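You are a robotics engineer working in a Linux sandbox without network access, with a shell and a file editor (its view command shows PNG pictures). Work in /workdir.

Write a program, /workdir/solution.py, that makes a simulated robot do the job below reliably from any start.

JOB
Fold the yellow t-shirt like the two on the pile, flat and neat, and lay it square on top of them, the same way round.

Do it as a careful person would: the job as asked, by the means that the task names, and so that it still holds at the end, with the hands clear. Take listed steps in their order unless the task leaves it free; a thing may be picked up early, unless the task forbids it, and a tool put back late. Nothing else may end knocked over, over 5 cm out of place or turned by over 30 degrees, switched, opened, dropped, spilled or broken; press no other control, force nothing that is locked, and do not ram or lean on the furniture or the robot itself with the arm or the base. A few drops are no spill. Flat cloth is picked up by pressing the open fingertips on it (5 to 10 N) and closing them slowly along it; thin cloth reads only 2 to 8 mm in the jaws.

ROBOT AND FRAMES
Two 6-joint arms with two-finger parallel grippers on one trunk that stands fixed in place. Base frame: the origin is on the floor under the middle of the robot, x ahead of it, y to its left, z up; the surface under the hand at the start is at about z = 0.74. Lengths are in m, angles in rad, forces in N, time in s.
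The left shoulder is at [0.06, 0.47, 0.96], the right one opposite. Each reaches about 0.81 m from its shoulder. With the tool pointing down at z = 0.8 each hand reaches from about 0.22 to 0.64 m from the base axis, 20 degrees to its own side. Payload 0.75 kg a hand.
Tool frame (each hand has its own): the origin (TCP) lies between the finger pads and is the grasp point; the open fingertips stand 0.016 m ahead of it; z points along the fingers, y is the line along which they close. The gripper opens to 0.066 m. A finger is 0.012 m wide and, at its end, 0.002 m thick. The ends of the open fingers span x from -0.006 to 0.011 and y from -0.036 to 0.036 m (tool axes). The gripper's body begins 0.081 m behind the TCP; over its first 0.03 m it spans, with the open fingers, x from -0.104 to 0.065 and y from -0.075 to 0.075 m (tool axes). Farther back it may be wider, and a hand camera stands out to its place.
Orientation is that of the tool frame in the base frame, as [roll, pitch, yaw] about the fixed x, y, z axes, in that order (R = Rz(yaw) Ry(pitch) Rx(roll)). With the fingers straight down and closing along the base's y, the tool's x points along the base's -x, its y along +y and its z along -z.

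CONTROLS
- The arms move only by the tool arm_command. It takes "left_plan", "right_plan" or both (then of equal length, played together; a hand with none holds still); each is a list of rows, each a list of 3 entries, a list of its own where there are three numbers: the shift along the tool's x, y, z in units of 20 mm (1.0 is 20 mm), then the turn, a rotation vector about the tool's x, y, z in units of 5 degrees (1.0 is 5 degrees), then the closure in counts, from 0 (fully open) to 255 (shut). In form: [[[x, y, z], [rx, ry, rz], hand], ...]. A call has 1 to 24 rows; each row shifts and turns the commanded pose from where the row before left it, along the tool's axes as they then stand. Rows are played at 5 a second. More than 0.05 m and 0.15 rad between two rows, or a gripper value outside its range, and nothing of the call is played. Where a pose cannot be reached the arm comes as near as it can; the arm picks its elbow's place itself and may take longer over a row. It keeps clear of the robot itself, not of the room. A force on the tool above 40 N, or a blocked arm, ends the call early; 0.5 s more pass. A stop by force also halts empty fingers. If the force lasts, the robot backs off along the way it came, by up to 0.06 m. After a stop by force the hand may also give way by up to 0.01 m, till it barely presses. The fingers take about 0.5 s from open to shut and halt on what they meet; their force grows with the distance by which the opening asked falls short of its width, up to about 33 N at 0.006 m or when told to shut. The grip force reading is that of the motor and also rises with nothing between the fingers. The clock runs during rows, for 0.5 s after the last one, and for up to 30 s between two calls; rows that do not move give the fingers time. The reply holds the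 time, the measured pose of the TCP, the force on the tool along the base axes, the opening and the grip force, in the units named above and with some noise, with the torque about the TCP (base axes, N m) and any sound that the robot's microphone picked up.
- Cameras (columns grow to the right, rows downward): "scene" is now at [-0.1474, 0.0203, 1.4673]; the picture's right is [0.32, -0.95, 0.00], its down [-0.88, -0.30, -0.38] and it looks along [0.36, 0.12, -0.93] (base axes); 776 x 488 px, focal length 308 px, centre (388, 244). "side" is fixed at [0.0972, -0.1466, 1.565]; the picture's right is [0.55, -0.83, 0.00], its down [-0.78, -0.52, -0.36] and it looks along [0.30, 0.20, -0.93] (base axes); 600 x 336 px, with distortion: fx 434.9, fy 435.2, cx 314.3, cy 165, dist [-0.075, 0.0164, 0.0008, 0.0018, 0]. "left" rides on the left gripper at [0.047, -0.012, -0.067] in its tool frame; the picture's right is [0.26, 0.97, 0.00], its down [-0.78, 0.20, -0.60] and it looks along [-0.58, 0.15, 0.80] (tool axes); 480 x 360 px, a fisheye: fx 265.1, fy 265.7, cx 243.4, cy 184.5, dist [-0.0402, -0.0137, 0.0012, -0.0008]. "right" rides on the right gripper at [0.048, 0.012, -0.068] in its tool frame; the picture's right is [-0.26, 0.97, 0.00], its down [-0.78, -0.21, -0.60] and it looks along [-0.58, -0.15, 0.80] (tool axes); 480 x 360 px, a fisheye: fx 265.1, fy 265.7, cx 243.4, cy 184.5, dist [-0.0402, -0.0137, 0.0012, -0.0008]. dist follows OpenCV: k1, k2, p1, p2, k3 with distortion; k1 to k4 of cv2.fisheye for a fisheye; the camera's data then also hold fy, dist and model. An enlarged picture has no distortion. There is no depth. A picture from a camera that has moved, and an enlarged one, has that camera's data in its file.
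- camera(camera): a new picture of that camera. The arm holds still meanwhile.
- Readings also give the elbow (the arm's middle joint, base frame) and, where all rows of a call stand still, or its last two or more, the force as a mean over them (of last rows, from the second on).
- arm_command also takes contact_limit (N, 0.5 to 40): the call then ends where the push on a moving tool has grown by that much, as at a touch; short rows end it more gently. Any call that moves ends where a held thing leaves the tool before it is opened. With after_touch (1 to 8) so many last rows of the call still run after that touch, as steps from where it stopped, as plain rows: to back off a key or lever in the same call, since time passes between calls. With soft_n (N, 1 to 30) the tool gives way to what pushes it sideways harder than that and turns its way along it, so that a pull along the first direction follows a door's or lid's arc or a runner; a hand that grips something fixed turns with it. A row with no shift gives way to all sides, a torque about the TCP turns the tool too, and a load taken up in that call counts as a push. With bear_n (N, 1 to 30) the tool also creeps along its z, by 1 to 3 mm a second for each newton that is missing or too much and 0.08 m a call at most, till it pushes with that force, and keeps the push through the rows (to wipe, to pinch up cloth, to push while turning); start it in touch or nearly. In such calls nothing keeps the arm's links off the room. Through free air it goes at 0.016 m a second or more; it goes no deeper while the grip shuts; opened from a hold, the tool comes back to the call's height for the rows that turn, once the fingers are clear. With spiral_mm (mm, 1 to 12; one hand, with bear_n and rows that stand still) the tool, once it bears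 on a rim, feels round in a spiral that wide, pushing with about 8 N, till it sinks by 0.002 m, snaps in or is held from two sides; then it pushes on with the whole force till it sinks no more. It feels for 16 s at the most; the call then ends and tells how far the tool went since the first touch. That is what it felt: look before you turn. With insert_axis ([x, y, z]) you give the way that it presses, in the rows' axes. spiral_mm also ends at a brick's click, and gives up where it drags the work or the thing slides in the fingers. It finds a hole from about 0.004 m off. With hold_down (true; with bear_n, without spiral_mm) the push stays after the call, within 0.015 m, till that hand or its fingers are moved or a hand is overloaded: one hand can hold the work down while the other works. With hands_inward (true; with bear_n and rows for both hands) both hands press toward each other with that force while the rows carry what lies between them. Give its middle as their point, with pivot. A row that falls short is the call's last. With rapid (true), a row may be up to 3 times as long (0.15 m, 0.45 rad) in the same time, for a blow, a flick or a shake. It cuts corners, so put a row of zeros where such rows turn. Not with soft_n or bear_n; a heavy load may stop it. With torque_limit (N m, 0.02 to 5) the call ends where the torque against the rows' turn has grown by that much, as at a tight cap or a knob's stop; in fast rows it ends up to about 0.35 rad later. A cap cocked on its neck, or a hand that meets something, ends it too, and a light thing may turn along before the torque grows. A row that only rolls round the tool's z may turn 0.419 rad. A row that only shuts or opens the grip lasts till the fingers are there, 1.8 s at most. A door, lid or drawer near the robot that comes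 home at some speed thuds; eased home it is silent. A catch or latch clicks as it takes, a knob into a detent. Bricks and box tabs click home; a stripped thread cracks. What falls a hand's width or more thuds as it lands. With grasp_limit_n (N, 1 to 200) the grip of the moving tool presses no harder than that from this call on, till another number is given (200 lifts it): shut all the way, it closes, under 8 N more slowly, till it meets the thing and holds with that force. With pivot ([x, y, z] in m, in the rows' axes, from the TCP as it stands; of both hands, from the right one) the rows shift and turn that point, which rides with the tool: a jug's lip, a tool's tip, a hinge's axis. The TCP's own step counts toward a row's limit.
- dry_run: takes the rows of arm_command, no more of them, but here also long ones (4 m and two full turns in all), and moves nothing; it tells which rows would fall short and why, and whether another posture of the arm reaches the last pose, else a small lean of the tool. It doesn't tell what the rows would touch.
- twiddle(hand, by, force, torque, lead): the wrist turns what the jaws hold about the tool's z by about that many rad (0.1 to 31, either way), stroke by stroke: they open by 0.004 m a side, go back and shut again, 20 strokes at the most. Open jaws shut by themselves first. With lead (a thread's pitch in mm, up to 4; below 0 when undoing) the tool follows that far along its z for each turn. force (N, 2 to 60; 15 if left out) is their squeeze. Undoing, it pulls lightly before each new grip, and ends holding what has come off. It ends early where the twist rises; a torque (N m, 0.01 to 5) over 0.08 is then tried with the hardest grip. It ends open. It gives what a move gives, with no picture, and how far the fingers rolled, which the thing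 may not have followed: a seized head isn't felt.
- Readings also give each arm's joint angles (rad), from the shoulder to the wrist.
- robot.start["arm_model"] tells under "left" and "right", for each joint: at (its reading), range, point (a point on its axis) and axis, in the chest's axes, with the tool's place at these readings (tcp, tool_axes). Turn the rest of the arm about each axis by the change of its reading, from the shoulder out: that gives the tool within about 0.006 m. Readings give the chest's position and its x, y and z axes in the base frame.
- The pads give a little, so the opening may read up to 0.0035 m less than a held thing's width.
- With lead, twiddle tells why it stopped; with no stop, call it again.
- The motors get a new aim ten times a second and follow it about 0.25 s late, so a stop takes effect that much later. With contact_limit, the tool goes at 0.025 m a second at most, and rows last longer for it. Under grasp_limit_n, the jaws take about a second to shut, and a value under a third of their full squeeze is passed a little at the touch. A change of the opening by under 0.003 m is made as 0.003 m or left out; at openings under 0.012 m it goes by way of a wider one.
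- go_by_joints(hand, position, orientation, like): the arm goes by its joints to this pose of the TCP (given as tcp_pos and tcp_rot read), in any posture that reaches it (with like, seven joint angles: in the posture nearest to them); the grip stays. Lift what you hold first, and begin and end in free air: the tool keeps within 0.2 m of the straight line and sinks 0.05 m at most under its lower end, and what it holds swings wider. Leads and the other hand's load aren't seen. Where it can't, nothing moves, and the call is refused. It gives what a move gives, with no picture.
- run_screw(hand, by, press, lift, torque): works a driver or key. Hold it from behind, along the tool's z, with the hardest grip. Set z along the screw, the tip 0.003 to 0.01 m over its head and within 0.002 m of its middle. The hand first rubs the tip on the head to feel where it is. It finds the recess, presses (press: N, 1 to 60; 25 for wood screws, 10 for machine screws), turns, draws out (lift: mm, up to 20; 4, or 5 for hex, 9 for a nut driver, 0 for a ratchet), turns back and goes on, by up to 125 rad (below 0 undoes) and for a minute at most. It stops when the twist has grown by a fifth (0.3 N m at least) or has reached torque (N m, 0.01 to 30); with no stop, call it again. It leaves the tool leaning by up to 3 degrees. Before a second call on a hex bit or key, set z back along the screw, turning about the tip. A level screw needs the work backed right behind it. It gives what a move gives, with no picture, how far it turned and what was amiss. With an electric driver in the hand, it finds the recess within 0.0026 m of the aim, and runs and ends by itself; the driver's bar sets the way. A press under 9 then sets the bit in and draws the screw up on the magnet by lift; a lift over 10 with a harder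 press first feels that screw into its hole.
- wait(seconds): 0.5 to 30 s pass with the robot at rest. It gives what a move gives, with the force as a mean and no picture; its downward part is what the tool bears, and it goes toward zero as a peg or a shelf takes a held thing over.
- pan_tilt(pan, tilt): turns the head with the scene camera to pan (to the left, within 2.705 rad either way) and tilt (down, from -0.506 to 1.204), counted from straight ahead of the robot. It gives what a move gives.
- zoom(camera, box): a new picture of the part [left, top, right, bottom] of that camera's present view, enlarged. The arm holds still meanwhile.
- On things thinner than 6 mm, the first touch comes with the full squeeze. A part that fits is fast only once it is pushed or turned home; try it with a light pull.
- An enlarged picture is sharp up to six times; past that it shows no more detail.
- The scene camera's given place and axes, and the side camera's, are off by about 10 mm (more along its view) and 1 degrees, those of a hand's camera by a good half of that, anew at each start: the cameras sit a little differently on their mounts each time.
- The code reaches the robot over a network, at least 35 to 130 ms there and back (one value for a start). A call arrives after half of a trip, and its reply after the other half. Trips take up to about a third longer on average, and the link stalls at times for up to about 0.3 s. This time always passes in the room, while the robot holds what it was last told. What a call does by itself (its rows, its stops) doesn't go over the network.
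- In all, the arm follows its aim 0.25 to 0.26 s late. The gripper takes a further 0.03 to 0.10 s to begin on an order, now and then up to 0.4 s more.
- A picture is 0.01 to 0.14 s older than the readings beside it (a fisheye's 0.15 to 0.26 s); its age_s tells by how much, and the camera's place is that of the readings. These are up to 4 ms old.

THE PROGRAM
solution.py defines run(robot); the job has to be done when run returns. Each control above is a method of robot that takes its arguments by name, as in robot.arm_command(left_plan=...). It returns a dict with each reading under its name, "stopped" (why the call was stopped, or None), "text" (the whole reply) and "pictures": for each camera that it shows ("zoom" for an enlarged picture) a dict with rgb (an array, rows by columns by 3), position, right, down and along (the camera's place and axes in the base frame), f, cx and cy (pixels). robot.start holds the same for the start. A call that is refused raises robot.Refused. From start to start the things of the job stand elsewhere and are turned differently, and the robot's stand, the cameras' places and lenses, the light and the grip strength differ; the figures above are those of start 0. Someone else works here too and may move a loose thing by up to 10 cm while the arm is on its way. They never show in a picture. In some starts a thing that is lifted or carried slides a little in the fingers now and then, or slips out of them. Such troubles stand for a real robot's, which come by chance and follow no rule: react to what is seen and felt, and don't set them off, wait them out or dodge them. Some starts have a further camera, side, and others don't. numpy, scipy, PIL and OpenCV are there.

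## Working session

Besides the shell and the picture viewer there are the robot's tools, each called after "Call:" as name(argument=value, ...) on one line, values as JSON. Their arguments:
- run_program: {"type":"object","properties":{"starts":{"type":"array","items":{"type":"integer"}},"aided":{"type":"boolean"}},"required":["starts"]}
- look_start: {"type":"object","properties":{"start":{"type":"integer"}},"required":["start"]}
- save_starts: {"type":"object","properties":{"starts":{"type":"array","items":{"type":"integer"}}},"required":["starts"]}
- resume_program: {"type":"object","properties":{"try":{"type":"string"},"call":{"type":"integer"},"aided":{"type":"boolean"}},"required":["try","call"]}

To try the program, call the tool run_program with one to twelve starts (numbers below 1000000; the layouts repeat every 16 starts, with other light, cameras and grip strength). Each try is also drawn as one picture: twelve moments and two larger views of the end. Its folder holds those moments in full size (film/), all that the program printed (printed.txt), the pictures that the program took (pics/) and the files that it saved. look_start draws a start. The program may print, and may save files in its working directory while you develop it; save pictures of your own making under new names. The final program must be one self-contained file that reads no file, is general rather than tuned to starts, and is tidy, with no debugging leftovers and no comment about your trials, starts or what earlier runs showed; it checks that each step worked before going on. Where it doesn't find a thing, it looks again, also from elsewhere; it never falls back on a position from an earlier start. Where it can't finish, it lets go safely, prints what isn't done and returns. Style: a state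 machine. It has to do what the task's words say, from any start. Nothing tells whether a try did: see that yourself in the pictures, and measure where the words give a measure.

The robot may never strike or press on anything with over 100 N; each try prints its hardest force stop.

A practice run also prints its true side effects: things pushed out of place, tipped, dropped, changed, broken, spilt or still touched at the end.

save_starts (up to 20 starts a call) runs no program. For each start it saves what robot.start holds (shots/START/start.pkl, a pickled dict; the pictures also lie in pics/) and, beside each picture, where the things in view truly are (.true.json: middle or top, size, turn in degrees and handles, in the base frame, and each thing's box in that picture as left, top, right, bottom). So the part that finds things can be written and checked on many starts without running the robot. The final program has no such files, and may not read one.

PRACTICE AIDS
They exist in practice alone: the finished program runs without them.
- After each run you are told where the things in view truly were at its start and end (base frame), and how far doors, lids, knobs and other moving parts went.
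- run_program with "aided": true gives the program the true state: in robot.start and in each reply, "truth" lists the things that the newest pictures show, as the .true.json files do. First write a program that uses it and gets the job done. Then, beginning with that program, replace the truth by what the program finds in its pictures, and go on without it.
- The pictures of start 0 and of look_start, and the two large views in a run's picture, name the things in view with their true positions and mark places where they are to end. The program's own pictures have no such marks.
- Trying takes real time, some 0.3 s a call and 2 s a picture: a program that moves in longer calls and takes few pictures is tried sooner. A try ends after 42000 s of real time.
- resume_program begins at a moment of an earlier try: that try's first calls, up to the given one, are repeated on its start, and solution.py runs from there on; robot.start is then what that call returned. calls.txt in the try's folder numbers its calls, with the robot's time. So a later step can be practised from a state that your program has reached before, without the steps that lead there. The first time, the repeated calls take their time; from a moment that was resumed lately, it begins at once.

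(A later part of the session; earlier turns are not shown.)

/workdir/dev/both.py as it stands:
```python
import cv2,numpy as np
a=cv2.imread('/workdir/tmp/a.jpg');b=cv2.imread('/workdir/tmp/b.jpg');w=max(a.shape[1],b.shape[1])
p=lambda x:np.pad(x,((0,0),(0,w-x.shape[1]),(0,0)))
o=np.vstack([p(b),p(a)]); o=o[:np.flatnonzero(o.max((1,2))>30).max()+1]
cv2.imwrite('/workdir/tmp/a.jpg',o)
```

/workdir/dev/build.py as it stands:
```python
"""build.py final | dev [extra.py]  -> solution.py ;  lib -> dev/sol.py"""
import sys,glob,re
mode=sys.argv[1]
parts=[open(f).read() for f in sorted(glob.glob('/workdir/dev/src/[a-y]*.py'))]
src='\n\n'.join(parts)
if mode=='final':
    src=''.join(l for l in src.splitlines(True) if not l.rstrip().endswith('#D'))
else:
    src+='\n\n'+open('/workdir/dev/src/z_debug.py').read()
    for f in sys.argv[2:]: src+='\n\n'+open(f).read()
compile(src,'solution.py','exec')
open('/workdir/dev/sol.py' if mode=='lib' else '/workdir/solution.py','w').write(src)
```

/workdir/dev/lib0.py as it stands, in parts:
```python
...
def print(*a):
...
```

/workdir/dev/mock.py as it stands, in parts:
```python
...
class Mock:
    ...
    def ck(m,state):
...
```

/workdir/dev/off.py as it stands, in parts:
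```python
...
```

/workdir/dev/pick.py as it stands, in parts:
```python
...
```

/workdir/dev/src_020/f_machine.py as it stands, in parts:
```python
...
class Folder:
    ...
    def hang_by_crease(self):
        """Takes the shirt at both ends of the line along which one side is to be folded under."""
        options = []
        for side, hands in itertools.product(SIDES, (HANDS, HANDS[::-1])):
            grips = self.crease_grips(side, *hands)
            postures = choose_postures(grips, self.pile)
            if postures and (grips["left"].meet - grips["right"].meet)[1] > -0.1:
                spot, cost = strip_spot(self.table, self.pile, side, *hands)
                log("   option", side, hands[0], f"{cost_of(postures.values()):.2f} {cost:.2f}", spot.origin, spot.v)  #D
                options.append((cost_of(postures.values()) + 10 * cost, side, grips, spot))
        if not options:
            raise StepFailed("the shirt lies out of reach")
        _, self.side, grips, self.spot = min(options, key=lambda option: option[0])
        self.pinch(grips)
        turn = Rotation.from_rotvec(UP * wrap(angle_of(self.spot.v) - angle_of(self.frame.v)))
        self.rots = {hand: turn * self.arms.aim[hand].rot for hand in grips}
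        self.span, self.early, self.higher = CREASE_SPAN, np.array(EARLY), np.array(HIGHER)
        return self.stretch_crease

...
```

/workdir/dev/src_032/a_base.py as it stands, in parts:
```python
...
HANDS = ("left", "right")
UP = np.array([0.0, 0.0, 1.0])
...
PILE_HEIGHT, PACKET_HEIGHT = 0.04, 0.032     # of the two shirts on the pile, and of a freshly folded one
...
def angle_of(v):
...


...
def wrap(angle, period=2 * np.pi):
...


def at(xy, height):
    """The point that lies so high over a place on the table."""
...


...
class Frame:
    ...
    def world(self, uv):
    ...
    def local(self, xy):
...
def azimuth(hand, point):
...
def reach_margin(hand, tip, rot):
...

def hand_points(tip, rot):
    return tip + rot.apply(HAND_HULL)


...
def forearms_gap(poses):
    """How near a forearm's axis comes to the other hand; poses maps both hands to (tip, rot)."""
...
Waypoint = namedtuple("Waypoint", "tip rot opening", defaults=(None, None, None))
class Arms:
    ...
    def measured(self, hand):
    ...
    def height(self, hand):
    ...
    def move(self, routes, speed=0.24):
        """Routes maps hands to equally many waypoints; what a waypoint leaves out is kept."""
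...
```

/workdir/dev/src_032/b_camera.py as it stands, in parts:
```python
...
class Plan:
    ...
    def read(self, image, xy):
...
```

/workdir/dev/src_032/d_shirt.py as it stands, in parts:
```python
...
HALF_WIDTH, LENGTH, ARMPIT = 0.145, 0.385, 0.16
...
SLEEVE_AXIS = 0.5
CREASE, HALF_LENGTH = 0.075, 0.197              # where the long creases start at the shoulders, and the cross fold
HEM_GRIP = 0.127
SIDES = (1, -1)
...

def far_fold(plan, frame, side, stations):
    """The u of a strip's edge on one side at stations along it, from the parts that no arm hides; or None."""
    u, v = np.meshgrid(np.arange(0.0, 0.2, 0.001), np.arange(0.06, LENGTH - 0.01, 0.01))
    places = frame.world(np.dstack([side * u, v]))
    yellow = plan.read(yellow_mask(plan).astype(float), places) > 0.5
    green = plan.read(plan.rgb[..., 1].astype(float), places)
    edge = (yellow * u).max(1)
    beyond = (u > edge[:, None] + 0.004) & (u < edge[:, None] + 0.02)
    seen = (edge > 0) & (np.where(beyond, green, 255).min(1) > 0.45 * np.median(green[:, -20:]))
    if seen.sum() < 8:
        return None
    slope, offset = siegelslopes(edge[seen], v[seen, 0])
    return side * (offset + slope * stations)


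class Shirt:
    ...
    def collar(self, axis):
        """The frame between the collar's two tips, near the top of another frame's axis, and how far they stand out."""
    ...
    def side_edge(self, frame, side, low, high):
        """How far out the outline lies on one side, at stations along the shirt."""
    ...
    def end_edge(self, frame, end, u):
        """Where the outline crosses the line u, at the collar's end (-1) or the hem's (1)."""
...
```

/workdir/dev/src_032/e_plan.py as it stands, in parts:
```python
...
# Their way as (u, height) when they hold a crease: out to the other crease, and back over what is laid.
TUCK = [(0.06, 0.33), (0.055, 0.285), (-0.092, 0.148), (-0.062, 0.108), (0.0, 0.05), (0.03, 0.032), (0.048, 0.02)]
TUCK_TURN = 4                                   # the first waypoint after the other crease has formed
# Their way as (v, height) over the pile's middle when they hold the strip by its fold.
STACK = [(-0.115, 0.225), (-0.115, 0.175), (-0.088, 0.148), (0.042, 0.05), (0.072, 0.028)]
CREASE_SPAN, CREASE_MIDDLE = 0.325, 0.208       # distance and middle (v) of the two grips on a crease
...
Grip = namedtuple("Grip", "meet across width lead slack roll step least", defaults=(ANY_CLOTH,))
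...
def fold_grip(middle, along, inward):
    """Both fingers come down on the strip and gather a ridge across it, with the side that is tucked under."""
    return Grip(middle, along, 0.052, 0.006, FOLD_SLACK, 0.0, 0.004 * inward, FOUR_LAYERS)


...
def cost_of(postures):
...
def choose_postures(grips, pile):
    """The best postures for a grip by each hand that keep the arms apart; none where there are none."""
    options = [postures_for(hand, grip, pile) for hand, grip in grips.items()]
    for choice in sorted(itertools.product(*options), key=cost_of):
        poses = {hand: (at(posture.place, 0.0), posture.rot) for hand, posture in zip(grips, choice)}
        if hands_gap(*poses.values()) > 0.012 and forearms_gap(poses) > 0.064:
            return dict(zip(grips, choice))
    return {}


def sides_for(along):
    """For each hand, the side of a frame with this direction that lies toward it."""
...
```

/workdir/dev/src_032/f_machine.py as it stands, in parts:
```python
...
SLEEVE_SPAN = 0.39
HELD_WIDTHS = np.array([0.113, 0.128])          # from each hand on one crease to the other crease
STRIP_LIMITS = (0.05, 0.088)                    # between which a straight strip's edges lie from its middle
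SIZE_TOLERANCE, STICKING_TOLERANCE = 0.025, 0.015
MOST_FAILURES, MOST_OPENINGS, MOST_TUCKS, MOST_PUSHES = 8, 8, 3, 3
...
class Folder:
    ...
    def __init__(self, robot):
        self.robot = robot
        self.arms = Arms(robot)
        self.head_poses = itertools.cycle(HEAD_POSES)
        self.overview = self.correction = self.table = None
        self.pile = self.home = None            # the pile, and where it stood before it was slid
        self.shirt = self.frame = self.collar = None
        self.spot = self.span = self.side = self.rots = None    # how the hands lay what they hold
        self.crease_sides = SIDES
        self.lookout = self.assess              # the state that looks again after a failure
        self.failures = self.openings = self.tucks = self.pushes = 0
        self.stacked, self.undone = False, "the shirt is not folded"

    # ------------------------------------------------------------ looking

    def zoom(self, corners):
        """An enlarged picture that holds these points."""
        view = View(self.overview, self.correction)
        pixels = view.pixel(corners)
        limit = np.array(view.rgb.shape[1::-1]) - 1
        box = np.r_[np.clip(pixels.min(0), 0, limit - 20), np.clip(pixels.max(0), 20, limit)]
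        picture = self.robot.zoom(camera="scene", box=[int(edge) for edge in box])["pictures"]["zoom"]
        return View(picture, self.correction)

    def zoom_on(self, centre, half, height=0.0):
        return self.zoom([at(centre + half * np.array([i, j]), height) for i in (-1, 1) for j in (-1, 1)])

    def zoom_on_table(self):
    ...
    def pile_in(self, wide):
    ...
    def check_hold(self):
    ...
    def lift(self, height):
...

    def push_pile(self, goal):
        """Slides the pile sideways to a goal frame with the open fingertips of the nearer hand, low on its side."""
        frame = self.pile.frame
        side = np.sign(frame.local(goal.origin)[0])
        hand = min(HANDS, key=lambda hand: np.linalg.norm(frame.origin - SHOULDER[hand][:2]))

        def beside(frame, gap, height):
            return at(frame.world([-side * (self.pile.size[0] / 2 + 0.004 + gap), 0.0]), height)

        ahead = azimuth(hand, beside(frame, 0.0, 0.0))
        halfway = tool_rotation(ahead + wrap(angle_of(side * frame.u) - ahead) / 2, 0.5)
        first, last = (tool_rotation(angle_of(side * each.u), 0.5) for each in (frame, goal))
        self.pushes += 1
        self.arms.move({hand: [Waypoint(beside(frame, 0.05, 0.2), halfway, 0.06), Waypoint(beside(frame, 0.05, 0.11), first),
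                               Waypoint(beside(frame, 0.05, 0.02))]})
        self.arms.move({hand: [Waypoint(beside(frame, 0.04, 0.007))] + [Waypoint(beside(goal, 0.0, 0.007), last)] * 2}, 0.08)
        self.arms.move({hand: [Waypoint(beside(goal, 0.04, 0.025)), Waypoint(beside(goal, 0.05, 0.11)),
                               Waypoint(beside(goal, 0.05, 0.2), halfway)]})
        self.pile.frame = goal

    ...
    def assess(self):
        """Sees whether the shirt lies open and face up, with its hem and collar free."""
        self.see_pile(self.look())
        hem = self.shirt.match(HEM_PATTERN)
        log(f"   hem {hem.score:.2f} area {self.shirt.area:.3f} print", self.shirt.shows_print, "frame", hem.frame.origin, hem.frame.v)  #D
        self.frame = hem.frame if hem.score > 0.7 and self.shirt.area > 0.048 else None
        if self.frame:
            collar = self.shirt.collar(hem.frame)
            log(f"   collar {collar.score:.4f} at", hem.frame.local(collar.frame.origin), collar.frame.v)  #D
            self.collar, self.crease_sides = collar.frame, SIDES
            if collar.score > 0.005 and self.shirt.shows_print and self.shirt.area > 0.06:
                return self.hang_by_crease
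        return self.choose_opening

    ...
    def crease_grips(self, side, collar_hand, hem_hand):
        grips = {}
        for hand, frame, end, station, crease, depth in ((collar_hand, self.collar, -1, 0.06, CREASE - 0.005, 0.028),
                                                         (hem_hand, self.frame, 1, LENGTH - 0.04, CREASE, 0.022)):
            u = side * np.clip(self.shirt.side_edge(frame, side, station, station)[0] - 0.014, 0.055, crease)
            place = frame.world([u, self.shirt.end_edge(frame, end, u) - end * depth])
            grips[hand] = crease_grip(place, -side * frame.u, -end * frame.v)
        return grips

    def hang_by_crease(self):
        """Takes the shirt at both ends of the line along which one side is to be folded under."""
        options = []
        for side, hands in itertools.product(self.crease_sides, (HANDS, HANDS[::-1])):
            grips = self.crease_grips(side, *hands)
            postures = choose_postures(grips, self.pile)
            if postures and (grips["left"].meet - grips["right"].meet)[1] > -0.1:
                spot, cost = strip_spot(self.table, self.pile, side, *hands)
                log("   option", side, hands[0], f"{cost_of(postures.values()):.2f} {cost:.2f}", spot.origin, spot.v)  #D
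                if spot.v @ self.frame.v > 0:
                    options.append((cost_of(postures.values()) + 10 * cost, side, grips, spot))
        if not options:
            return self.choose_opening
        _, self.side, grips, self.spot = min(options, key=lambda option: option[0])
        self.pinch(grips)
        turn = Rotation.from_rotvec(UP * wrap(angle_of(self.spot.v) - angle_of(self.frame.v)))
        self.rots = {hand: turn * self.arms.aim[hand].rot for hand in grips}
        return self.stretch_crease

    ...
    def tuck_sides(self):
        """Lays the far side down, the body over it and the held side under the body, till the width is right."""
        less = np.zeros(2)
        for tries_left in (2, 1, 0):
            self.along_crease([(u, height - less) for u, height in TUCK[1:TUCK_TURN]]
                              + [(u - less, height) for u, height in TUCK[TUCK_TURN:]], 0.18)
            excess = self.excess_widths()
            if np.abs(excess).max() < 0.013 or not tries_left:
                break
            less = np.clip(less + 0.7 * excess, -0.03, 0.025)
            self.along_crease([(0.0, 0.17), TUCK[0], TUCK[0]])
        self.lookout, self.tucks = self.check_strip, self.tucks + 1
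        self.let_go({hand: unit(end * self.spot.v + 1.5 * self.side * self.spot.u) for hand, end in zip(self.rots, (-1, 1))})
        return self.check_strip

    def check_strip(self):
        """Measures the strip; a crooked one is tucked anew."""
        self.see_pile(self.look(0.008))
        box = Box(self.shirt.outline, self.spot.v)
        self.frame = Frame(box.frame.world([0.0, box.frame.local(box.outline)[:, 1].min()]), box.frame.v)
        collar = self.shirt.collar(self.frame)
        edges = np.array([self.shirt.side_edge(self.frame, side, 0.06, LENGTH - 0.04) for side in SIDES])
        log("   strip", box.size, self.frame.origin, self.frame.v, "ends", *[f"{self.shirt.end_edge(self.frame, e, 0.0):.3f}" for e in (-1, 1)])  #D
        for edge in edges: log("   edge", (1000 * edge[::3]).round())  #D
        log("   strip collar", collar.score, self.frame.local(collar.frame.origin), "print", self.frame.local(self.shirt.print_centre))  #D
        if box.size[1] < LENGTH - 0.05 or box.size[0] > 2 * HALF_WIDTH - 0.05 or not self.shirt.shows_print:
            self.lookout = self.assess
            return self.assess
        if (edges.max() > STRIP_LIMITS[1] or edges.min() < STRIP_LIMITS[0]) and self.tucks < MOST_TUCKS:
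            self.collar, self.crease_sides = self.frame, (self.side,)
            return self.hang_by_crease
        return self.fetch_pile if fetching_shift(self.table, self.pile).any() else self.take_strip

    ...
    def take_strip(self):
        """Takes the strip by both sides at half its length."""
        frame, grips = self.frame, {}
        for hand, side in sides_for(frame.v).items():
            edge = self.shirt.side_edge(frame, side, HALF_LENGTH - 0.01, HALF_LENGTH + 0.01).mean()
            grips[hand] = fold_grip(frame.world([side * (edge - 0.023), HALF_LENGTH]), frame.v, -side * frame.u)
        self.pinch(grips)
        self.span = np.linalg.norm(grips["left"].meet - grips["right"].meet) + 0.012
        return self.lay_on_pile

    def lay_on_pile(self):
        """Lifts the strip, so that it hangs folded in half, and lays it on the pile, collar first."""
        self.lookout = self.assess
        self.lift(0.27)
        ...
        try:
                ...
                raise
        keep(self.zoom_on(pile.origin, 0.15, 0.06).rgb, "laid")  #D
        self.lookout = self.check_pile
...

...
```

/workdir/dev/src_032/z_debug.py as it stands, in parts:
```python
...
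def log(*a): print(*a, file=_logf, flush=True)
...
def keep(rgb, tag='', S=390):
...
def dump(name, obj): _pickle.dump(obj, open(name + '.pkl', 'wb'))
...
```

```bash
cd /workdir; python3 dev/shape.py 033 034 035 036 037; cp tmp/a.jpg tmp/b.jpg; for r in 033 034 035 036 037; do grep -h "^{\|result\|  \. t" runs/${r}*/log.txt | sed -n '1p;4,7p' | cut -c1-200; grep -h result runs/${r}*/log.txt; done; python3 dev/pick.py 5 300 033_start45:packet 034_start45:packet 035_start45:packet 036_start45:packet 037_start45:packet; python3 dev/both.py
```

```text
033 45 strip  u -83 107 v -92 109 size 189x200 minrect 190x198 fill 0.82 median w 171 fold w 154 out 6 13
034 45 strip  u -99 104 v -99 108 size 203x207 minrect 204x206 fill 0.84 median w 194 fold w 169 out 3 9
035 45 strip  u -117 84 v -94 112 size 201x206 minrect 198x202 fill 0.84 median w 191 fold w 170 out 8 5
036 45 strip  u -110 74 v -100 102 size 184x202 minrect 184x201 fill 0.85 median w 175 fold w 157 out 6 4
037 45 strip  u -122 129 v -101 100 size 251x201 minrect 199x251 fill 0.73 median w 200 fold w 168 out 25 27
{'width': 0.066, 'v': 0.188, 'depth': 0.028}
  . t=64.1 real=111 n=9 l:[0.462 0.142 0.76 ] lag[ -4  -1 -10] F[ 7 -3 -8] o=7.0 r:[0.46  0.059 0.755] lag[ -3   0 -15] F[13 13 -7] o=7.2
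{'left': array([-0.02 , -0.564, -0.825]), 'right': array([ 0.022,  0.644, -0.765])}
  . t=65.9 real=159 n=6 l:[0.461 0.15  0.996] lag[ -4  -1 -14] F[ 0 -1 -5] o=7.0 r:[0.458 0.055 1.01 ] lag[-3  3  0] F[-14 -13  -5] o=7.0
  . t=68.5 real=227 n=10 l:[ 0.436 -0.196  0.999] lag[-2 -1 -6] F[-11  18  -2] o=7.0 r:[ 0.468 -0.283  1.001] lag[-1  5 -4] F[ 4  3 -2] o=7.0
   result size [0.009 0.007] low [0.007 0.007] high [0.016 0.014] turn 3.0 out 0.006
{'depth': 0.033}
  . t=63.7 real=101 n=9 l:[0.454 0.137 0.762] lag[-2 -1 -8] F[10 -4 -8] o=5.8 r:[0.45  0.064 0.755] lag[ -3   0 -15] F[12 12 -8] o=4.1
{'left': array([-0.022, -0.644, -0.765]), 'right': array([ 0.022,  0.644, -0.765])}
  . t=65.5 real=159 n=6 l:[0.452 0.145 0.997] lag[ -3  -1 -13] F[ 0 -2 -5] o=5.8 r:[0.45  0.061 1.009] lag[-3  3 -1] F[-13 -12  -5] o=4.1
  . t=68.1 real=213 n=10 l:[ 0.439 -0.2    0.999] lag[-1  0 -6] F[-10  18  -2] o=5.8 r:[ 0.468 -0.28   1.001] lag[ 0  4 -4] F[ 4  3 -2] o=4.1
   result size [0.022 0.013] low [-0.011  0.   ] high [0.012 0.014] turn 4.0 out 0.007
{'twist': 0.22}
  . t=63.4 real=108 n=9 l:[0.454 0.147 0.761] lag[-4 -2 -9] F[ 6 -2 -8] o=6.1 r:[0.451 0.055 0.754] lag[ -3   0 -16] F[14 14 -7] o=6.4
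{'left': array([ 0.119, -0.633, -0.765]), 'right': array([ 0.142,  0.546, -0.825])}
  . t=65.4 real=164 n=6 l:[0.451 0.155 0.997] lag[ -5  -2 -13] F[-1 -2 -6] o=6.1 r:[0.448 0.051 1.007] lag[-4  4 -3] F[-6 -6 -4] o=6.4
  . t=67.9 real=230 n=9 l:[ 0.435 -0.192  1.004] lag[-2 -2 -1] F[ 1 -2  3] o=5.8 r:[ 0.471 -0.289  1.002] lag[ 0  4 -3] F[ 5  3 -2] o=6.4
   result size [0.022 0.012] low [-0.028  0.002] high [-0.006  0.014] turn 11.0 out 0.008
{'pitch': 0.45}
  . t=63.4 real=47 n=9 l:[0.454 0.147 0.762] lag[-4 -3 -8] F[ 7 -3 -8] o=5.8 r:[0.451 0.055 0.754] lag[ -4   0 -16] F[14 14 -7] o=6.4
{'left': array([-0.032, -0.912, -0.408]), 'right': array([ 0.03 ,  0.867, -0.498])}
  . t=65.6 real=74 n=8 l:[0.451 0.154 0.999] lag[ -5  -2 -11] F[-1 -2 -5] o=5.5 r:[0.449 0.051 0.991] lag[ -3   4 -19] F[ 1  2 -6] o=6.1
  . t=67.9 real=99 n=8 l:[ 0.432 -0.193  1.003] lag[-5 -3 -2] F[-12  17  -1] o=5.5 r:[ 0.469 -0.29   1.009] lag[-2  3  4] F[-12   2  -1] o=6.1
   result size [0.004 0.008] low [-0.02  -0.001] high [-0.016  0.007] turn 4.0 out 0.008
{'pitch': -0.3}
  . t=63.4 real=56 n=9 l:[0.455 0.147 0.762] lag[-3 -2 -8] F[ 9 -4 -8] o=5.5 r:[0.451 0.055 0.754] lag[ -3   0 -16] F[13 14 -7] o=6.4
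{'left': array([-0.014, -0.389, -0.921]), 'right': array([ 0.01 ,  0.295, -0.955])}
  . t=65.4 real=87 n=7 l:[0.455 0.157 0.995] lag[ -1   1 -15] F[ 0  0 -5] o=5.5 r:[0.455 0.048 0.989] lag[  3   1 -21] F[ 2  1 -5] o=6.4
  . t=68.2 real=125 n=11 l:[ 0.435 -0.191  1.007] lag[-2 -1  2] F[0 1 3] o=5.5 r:[ 0.472 -0.289  0.999] lag[ 1  5 -6] F[10  5  0] o=6.4
   result size [0.057 0.006] low [-0.025  0.   ] high [0.033 0.006] turn 5.0 out 0.010
```

View /workdir/tmp/a.jpg

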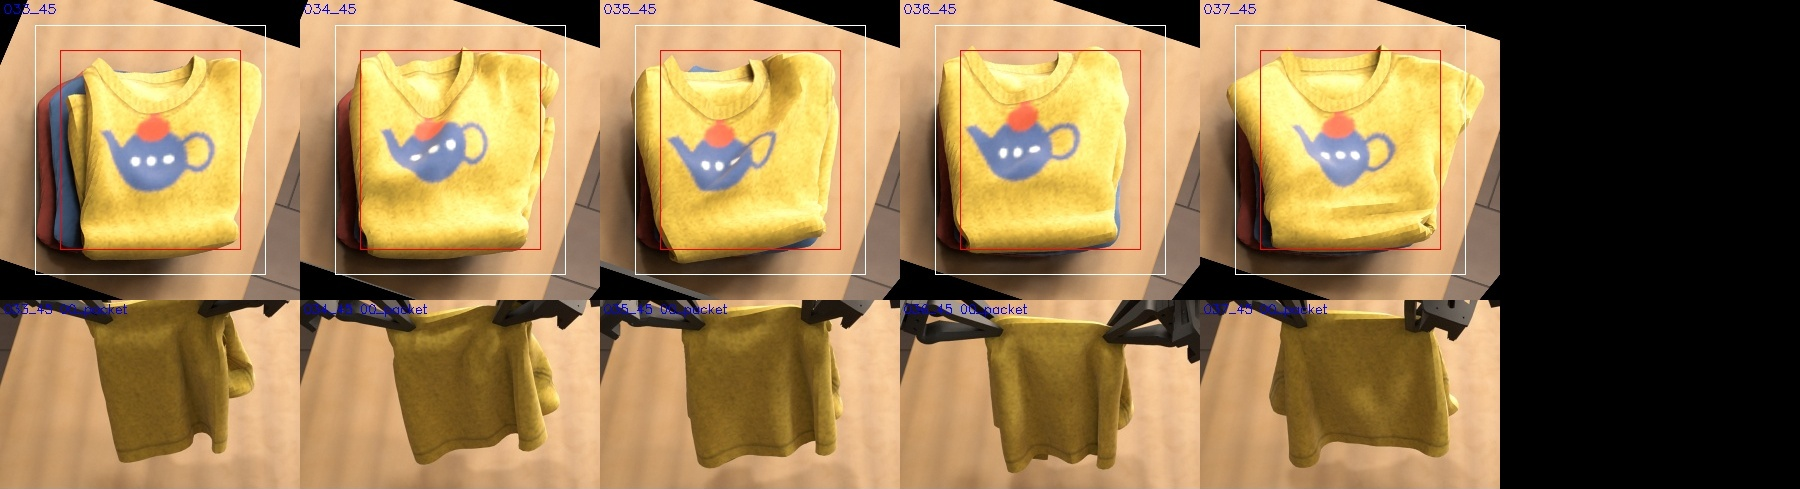

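```bash
cd /workdir
python3 - <<'E'
def sub(f,a,b,n=1):
    s=open(f).read(); assert s.count(a)>=1,(f,a); open(f,'w').write(s.replace(a,b))
A,C,D,E_,F=['dev/src/'+x+'.py' for x in 'a_base c_scene d_shirt e_plan f_machine'.split()]
sub(A,'''def hand_points(tip, rot):''','''def swung(hand, tip, rot):
    """The least turn of rot about the vertical with which the hand reaches tip, or comes nearest to it."""
    turn = wrap(azimuth(hand, tip) - angle_of(rot.apply(UP)))
    options = Rotation.from_rotvec(np.linspace(0, turn, 41)[:, None] * UP) * rot
    return options[int(np.minimum(reach_margin(hand, tip, options), 0.002).argmax())]


def hand_points(tip, rot):''')
sub(E_,"TUCK = [(0.06, 0.33), (0.055, 0.285), (-0.092, 0.148), (-0.062, 0.108), (0.0, 0.05), (0.03, 0.032), (0.048, 0.02)]",
"TUCK = [(0.06, 0.33), (0.055, 0.291), (-0.094, 0.154), (-0.064, 0.114), (0.004, 0.05), (0.034, 0.032), (0.052, 0.02)]")
sub(E_,"STACK = [(-0.115, 0.225), (-0.115, 0.175), (-0.088, 0.148), (0.042, 0.05), (0.072, 0.028)]",
"STACK = [(-0.115, 0.228), (-0.115, 0.193), (-0.113, 0.168), (-0.088, 0.145), (0.042, 0.05), (0.072, 0.028)]\nSTACK_TOUCH = 2                                 # the first waypoint at which the shirt touches the pile")
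sub(E_,"Grip(middle, along, 0.052,","Grip(middle, along, 0.058,")
sub(E_,'''    for choice in sorted(itertools.product(*options), key=cost_of):
''','''    for room, choice in itertools.product((0.064, 0.055), sorted(itertools.product(*options), key=cost_of)):
''')
sub(E_,"forearms_gap(poses) > 0.064","forearms_gap(poses) > room")
sub(D,"CREASE, HALF_LENGTH = 0.075, 0.197 ","CREASE, HALF_LENGTH = 0.075, 0.195 ")
sub(F,"np.array([0.113, 0.128])","np.array([0.124, 0.134])")
sub(F,"STRIP_LIMITS = (0.05, 0.088)                    # between which a straight strip's edges lie from its middle\n",
"""STRIP_LIMITS = (0.055, 0.092)                   # between which a good strip's edges lie from its middle
TOE_IN = Rotation.from_rotvec([0, -0.4, 0])     # pitching the hands inward keeps the tucked sides from swinging out
""")
sub(F,'''        for hand, frame, end, station, crease, depth in ((collar_hand, self.collar, -1, 0.06, CREASE - 0.005, 0.028),
                                                         (hem_hand, self.frame, 1, LENGTH - 0.04, CREASE, 0.022)):
            u = side * np.clip(self.shirt.side_edge(frame, side, station, station)[0] - 0.014, 0.055, crease)
            place = frame.world([u, self.shirt.end_edge(frame, end, u) - end * depth])
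''','''        for hand, frame, end, station in ((collar_hand, self.collar, -1, 0.06), (hem_hand, self.frame, 1, LENGTH - 0.04)):
            u = side * np.clip(self.shirt.side_edge(frame, side, station, station)[0] - 0.014, 0.055, CREASE)
            place = frame.world([u, self.shirt.end_edge(frame, end, u) - end * 0.023])
''')
sub(F,"less = np.zeros(2)","less = np.array([-0.007, 0.0])")
sub(F,'''        for side, hands in itertools.product(self.crease_sides, (HANDS, HANDS[::-1])):''','''        for side, hands in itertools.product(SIDES, (HANDS, HANDS[::-1])):''')
sub(F,'''                    options.append((cost_of(postures.values()) + 10 * cost, side, grips, spot))''','''                    options.append((cost_of(postures.values()) + 10 * cost + 3 * (side != self.side), side, grips, spot))''')
sub(F,"        self.crease_sides = SIDES\n","")
sub(F,"self.collar, self.crease_sides = collar.frame, SIDES","self.collar, self.side = collar.frame, np.sign(hem.frame.local(self.pile.frame.origin)[0])")
s=open(F).read()
i=s.index("        if (edges.max() > STRIP_LIMITS[1]"); j=s.index("        return self.fetch_pile if")
s=s[:i]+'''        bumps = max(np.abs(from_line(edge)).max() for edge in edges)
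        off_middle = abs(self.frame.local(collar.frame.origin)[0])
        log(f"   bumps {bumps:.3f} off middle {off_middle:.3f}")  #D
        is_good = STRIP_LIMITS[0] < edges.min() and edges.max() < STRIP_LIMITS[1] and bumps < 0.009 and off_middle < 0.02
        if not is_good and self.tucks < MOST_TUCKS:
            self.collar, self.side = self.frame, -self.side
            return self.hang_by_crease
'''+s[j:]
i=s.index("        self.lookout = self.assess\n        self.lift(0.27)"); j=s.index('        keep(self.zoom_on(pile.origin, 0.15, 0.06).rgb, "laid")')
s=s[:i]+'''        self.lookout = self.assess
        self.hold_fold(self.frame, [(HALF_LENGTH, 0.15), (HALF_LENGTH, 0.27)])
        keep(self.zoom_on(self.frame.world([0, .2]), 0.14, 0.17).rgb, "packet")  #D
        seen = self.pile_in(self.zoom_on_table())
        if seen and np.abs(seen.size - self.pile.size).max() < 0.01 and seen.frame.v @ self.pile.frame.v > 0.8:
            log("   pile again", seen.frame.origin - self.pile.frame.origin)  #D
            if np.linalg.norm(seen.frame.origin - self.pile.frame.origin) > 0.015:
                self.pile = seen
        pile, path = self.pile.frame, [(v, PILE_HEIGHT + height) for v, height in STACK]
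        self.hold_fold(pile, path[:STACK_TOUCH])
        keep(self.zoom_on(pile.origin, 0.16, 0.15).rgb, "over"); dump("over", (self.zoom_on(pile.origin, 0.18, 0.1).picture, {h: tuple(self.arms.measured(h)) for h in HANDS}))  #D
        self.check_hold()
        try:
            self.hold_fold(pile, path[STACK_TOUCH:], 0.15, self.arms.height("left") - self.arms.height("right"))
        except StepFailed:
            if min(map(self.arms.height, HANDS)) > PILE_HEIGHT + 0.07:
                raise
'''+s[j:]
s=s.replace('''        self.span = np.linalg.norm(grips["left"].meet - grips["right"].meet) + 0.012
''','''        self.span = np.linalg.norm(grips["left"].meet - grips["right"].meet) + 0.012
        self.rots = {hand: self.arms.aim[hand].rot * TOE_IN for hand in HANDS}
''')
s=s.replace('''    def push_pile(self, goal):''','''    def hold_fold(self, frame, path, speed=0.24, slope=0.0):
        """The hands at the fold go through (v, height) in a frame; slope is how much too high the left one runs."""
        turn = Rotation.from_rotvec(UP * wrap(angle_of(frame.v) - angle_of(self.frame.v)))
        routes = {}
        for (hand, side), own in zip(sides_for(frame.v).items(), SIDES):
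            tips = [at(frame.world([side * self.span / 2, v]), height - own * slope / 2) for v, height in path]
            routes[hand] = [Waypoint(tip, swung(hand, tip, turn * self.rots[hand])) for tip in tips]
        self.arms.move(routes, speed)

    def push_pile(self, goal):''')
s=s.replace('"""Measures the strip; a crooked one is tucked anew."""','"""Measures the strip; a crooked one is tucked anew from its other side."""')
open(F,'w').write(s)
sub(D,'''def far_fold(''','''def from_line(values):
    """How far evenly spaced values lie from the straight line that most of them follow."""
    slope, offset = siegelslopes(values)
    return values - offset - slope * np.arange(len(values))


def far_fold(''')
E
grep -n "crease_sides" dev/src/*; python3 dev/build.py lib dev/x_par.py; cat > tmp/t4.py <<'E'
import sys; sys.path.insert(0,'/workdir/dev')
from off import *
for d in sorted(glob.glob('/workdir/runs/02[056]_*')+glob.glob('/workdir/runs/032*')):
    run=d.split('/')[-1]; L=open(d+'/log.txt').read()
    for n in re.findall(r'STATE take_strip call=(\d+)',L)[:1]:
        try: m=ck(run,int(n))
        except Exception as e: continue
        E=np.array([m.shirt.side_edge(m.frame, side, 0.06, LENGTH - 0.04) for side in SIDES]); c=m.shirt.collar(m.frame)
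        print(run,'side',m.side,'bumps',[(round(1000*from_line(e).min()),round(1000*from_line(e).max())) for e in E],'range',(1000*E.min()).round(),(1000*E.max()).round(),f'collar {c.score:.4f} {m.frame.local(c.frame.origin)[0]:.3f}')
E
python3 tmp/t4.py; python3 dev/mock.py 0 1 2 3 4 5 6 7 8 9 11 12 13 14 15 2>&1 | grep -v "^The shirt\|shift" | cut -c1-22,70-
```

```text
020_start20 side 1 bumps [(-5, 2), (-6, 3)] range 75.0 88.0 collar 0.0099 0.027
020_start47 side 1 bumps [(-5, 1), (-3, 2)] range 78.0 88.0 collar 0.0086 0.025
020_start49 side 1 bumps [(-2, 1), (-1, 7)] range 71.0 90.0 collar 0.0097 0.002
020_start50 side 1 bumps [(-3, 1), (-4, 2)] range 87.0 93.0 collar 0.0092 0.024
020_start53 side 1 bumps [(-1, 1), (-2, 2)] range 83.0 91.0 collar 0.0107 0.019
020_start54 side 1 bumps [(-2, 1), (-3, 1)] range 77.0 94.0 collar 0.0104 0.018
020_start56 side 1 bumps [(-2, 1), (-13, 2)] range 69.0 91.0 collar 0.0094 0.028
020_start57 side 1 bumps [(-4, 1), (-5, 1)] range 80.0 90.0 collar 0.0098 0.018
020_start59 side 1 bumps [(-4, 11), (-11, 4)] range 79.0 100.0 collar 0.0095 0.023
025_start20 side 1 bumps [(-7, 1), (-4, 3)] range 63.0 73.0 collar 0.0108 -0.003
025_start30 side 1 bumps [(0, 4), (-4, 2)] range 66.0 77.0 collar 0.0080 0.016
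025_start45 side 1 bumps [(-2, 11), (-3, 1)] range 68.0 78.0 collar 0.0097 -0.008
025_start49 side 1 bumps [(-1, 3), (-9, 1)] range 62.0 74.0 collar 0.0103 -0.007
025_start55 side -1 bumps [(-10, 3), (-2, 3)] range 68.0 78.0 collar 0.0121 -0.010
026_start60 side 1 bumps [(-1, 2), (-28, 6)] range 63.0 89.0 collar 0.0090 0.015
026_start64 side 1 bumps [(-5, 3), (-4, 3)] range 76.0 85.0 collar 0.0097 0.007
026_start66 side 1 bumps [(-2, 1), (-4, 2)] range 72.0 81.0 collar 0.0073 0.015
026_start67 side 1 bumps [(-5, 7), (-9, 4)] range 65.0 79.0 collar 0.0103 -0.007
026_start69 side 1 bumps [(-1, 1), (-1, 1)] range 72.0 84.0 collar 0.0095 0.013
026_start70 side 1 bumps [(-2, 1), (-2, 3)] range 64.0 82.0 collar 0.0083 0.003
026_start72 side 1 bumps [(-2, 2), (-6, 5)] range 67.0 82.0 collar 0.0104 0.000
026_start73 side 1 bumps [(-2, 2), (-1, 1)] range 64.0 80.0 collar 0.0094 0.009
026_start75 side 1 bumps [(-2, 1), (-5, 5)] range 70.0 79.0 collar 0.0071 0.001
026_start79 side 1 bumps [(-4, 2), (-2, 1)] range 74.0 83.0 collar 0.0088 0.003
032_start68 side 1 bumps [(-1, 1), (-1, 1)] range 57.0 71.0 collar 0.0120 0.008
032_start77 side 1 bumps [(-1, 2), (-3, 1)] range 59.0 74.0 collar 0.0105 -0.010
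032_start80 side 1 bumps [(-3, 3), (-3, 1)] range 64.0 74.0 collar 0.0085 -0.000
032_start81 side -1 bumps [(-3, 4), (-2, 10)] range 58.0 82.0 collar 0.0073 -0.022
032_start82 side 1 bumps [(-4, 10), (-4, 4)] range 64.0 79.0 collar 0.0095 -0.003
032_start83 side 1 bumps [(-2, 1), (-4, 1)] range 57.0 71.0 collar 0.0108 -0.003
032_start85 side 1 bumps [(-2, 7), (-2, 2)] range 64.0 77.0 collar 0.0089 -0.010
032_start87 side -1 bumps [(-3, 1), (-3, 22)] range 62.0 88.0 collar 0.0010 0.029
032_start89 side 1 bumps [(-2, 1), (-1, 2)] range 59.0 71.0 collar 0.0114 0.006
032_start91 side 1 bumps [(-5, 1), (-4, 2)] range 64.0 75.0 collar 0.0121 0.018
032_start92 side 1 bumps [(-3, 4), (-2, 1)] range 65.0 75.0 collar 0.0090 0.016
032_start94 side -1 bumps [(-7, 3), (-2, 3)] range 57.0 77.0 collar 0.0107 -0.013
0 t=84 reach 0.0000 gak_ take_s lay_on check_ finish {} [0.65 0.1 ] [-1.  0.]
1 t=107 reach 0.0001 gck_ fetch_ check_ take_s lay_on check_ finish return finish {('pile', 'return_pile', 'right'): np.float64(0.012)} [0.65 0.1 ] [-1.  0.]
2 t=88 reach 0.0000 gak_ take_s lay_on check_ finish {} [0.67 0.13] [-1.  0.]
3 t=85 reach 0.0001 gak_ take_s lay_on check_ finish {} [0.65 0.1 ] [-1.  0.]
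4 t=84 reach 0.0000 gak_ take_s lay_on check_ finish {('pile', 'open_heap', 'right'): np.float64(0.004)} [0.65 0.1 ] [-1.  0.]
5 t=106 reach 0.0000 gck_ fetch_ check_ take_s lay_on check_ finish return finish {('pile', 'return_pile', 'right'): np.float64(0.012)} [0.65 0.1 ] [-1.  0.]
6 t=85 reach 0.0000 gak_ take_s lay_on check_ finish {} [0.65 0.1 ] [-1.  0.]
7 t=115 reach 0.0000 gck_ fetch_ check_ take_s lay_on check_ finish return finish {('pile', 'return_pile', 'right'): np.float64(0.01)} [ 0.64 -0.03] [-0.91  0.42]
8 t=86 reach 0.0000 gak_ take_s lay_on check_ finish {} [0.65 0.11] [-1.  0.]
9 t=85 reach 0.0001 gak_ take_s lay_on check_ finish {('pile', 'open_heap', 'right'): np.float64(0.004)} [0.65 0.1 ] [-1.  0.]
11 t=106 reach 0.0001 eck_ fetch_ check_ take_s lay_on check_ finish return finish {('pile', 'return_pile', 'right'): np.float64(0.012)} [0.65 0.1 ] [-1.  0.]
12 t=107 reach 0.0000 eck_ fetch_ check_ take_s lay_on check_ finish return finish {('pile', 'return_pile', 'right'): np.float64(0.012)} [0.65 0.1 ] [-1.  0.]
13 t=84 reach 0.0001 gck_ take_s lay_on check_ finish {} [0.65 0.1 ] [-1.  0.]
14 t=85 reach 0.0001 gck_ take_s lay_on check_ finish {('pile', 'open_heap', 'right'): np.float64(0.013)} [0.65 0.1 ] [-1.  0.]
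15 t=85 reach 0.0001 gck_ take_s lay_on check_ finish {('pile', 'open_heap', 'right'): np.float64(0.004)} [0.65 0.12] [-1.  0.]
```

```bash
cd /workdir; ls; wc -l dev/src/*
```

```text
dev
pics
runs
shots
solution.py
start0
tmp
  300 dev/src/a_base.py
  107 dev/src/b_camera.py
  120 dev/src/c_scene.py
  174 dev/src/d_shirt.py
  204 dev/src/e_plan.py
  530 dev/src/f_machine.py
   89 dev/src/z_debug.py
 1524 total
```

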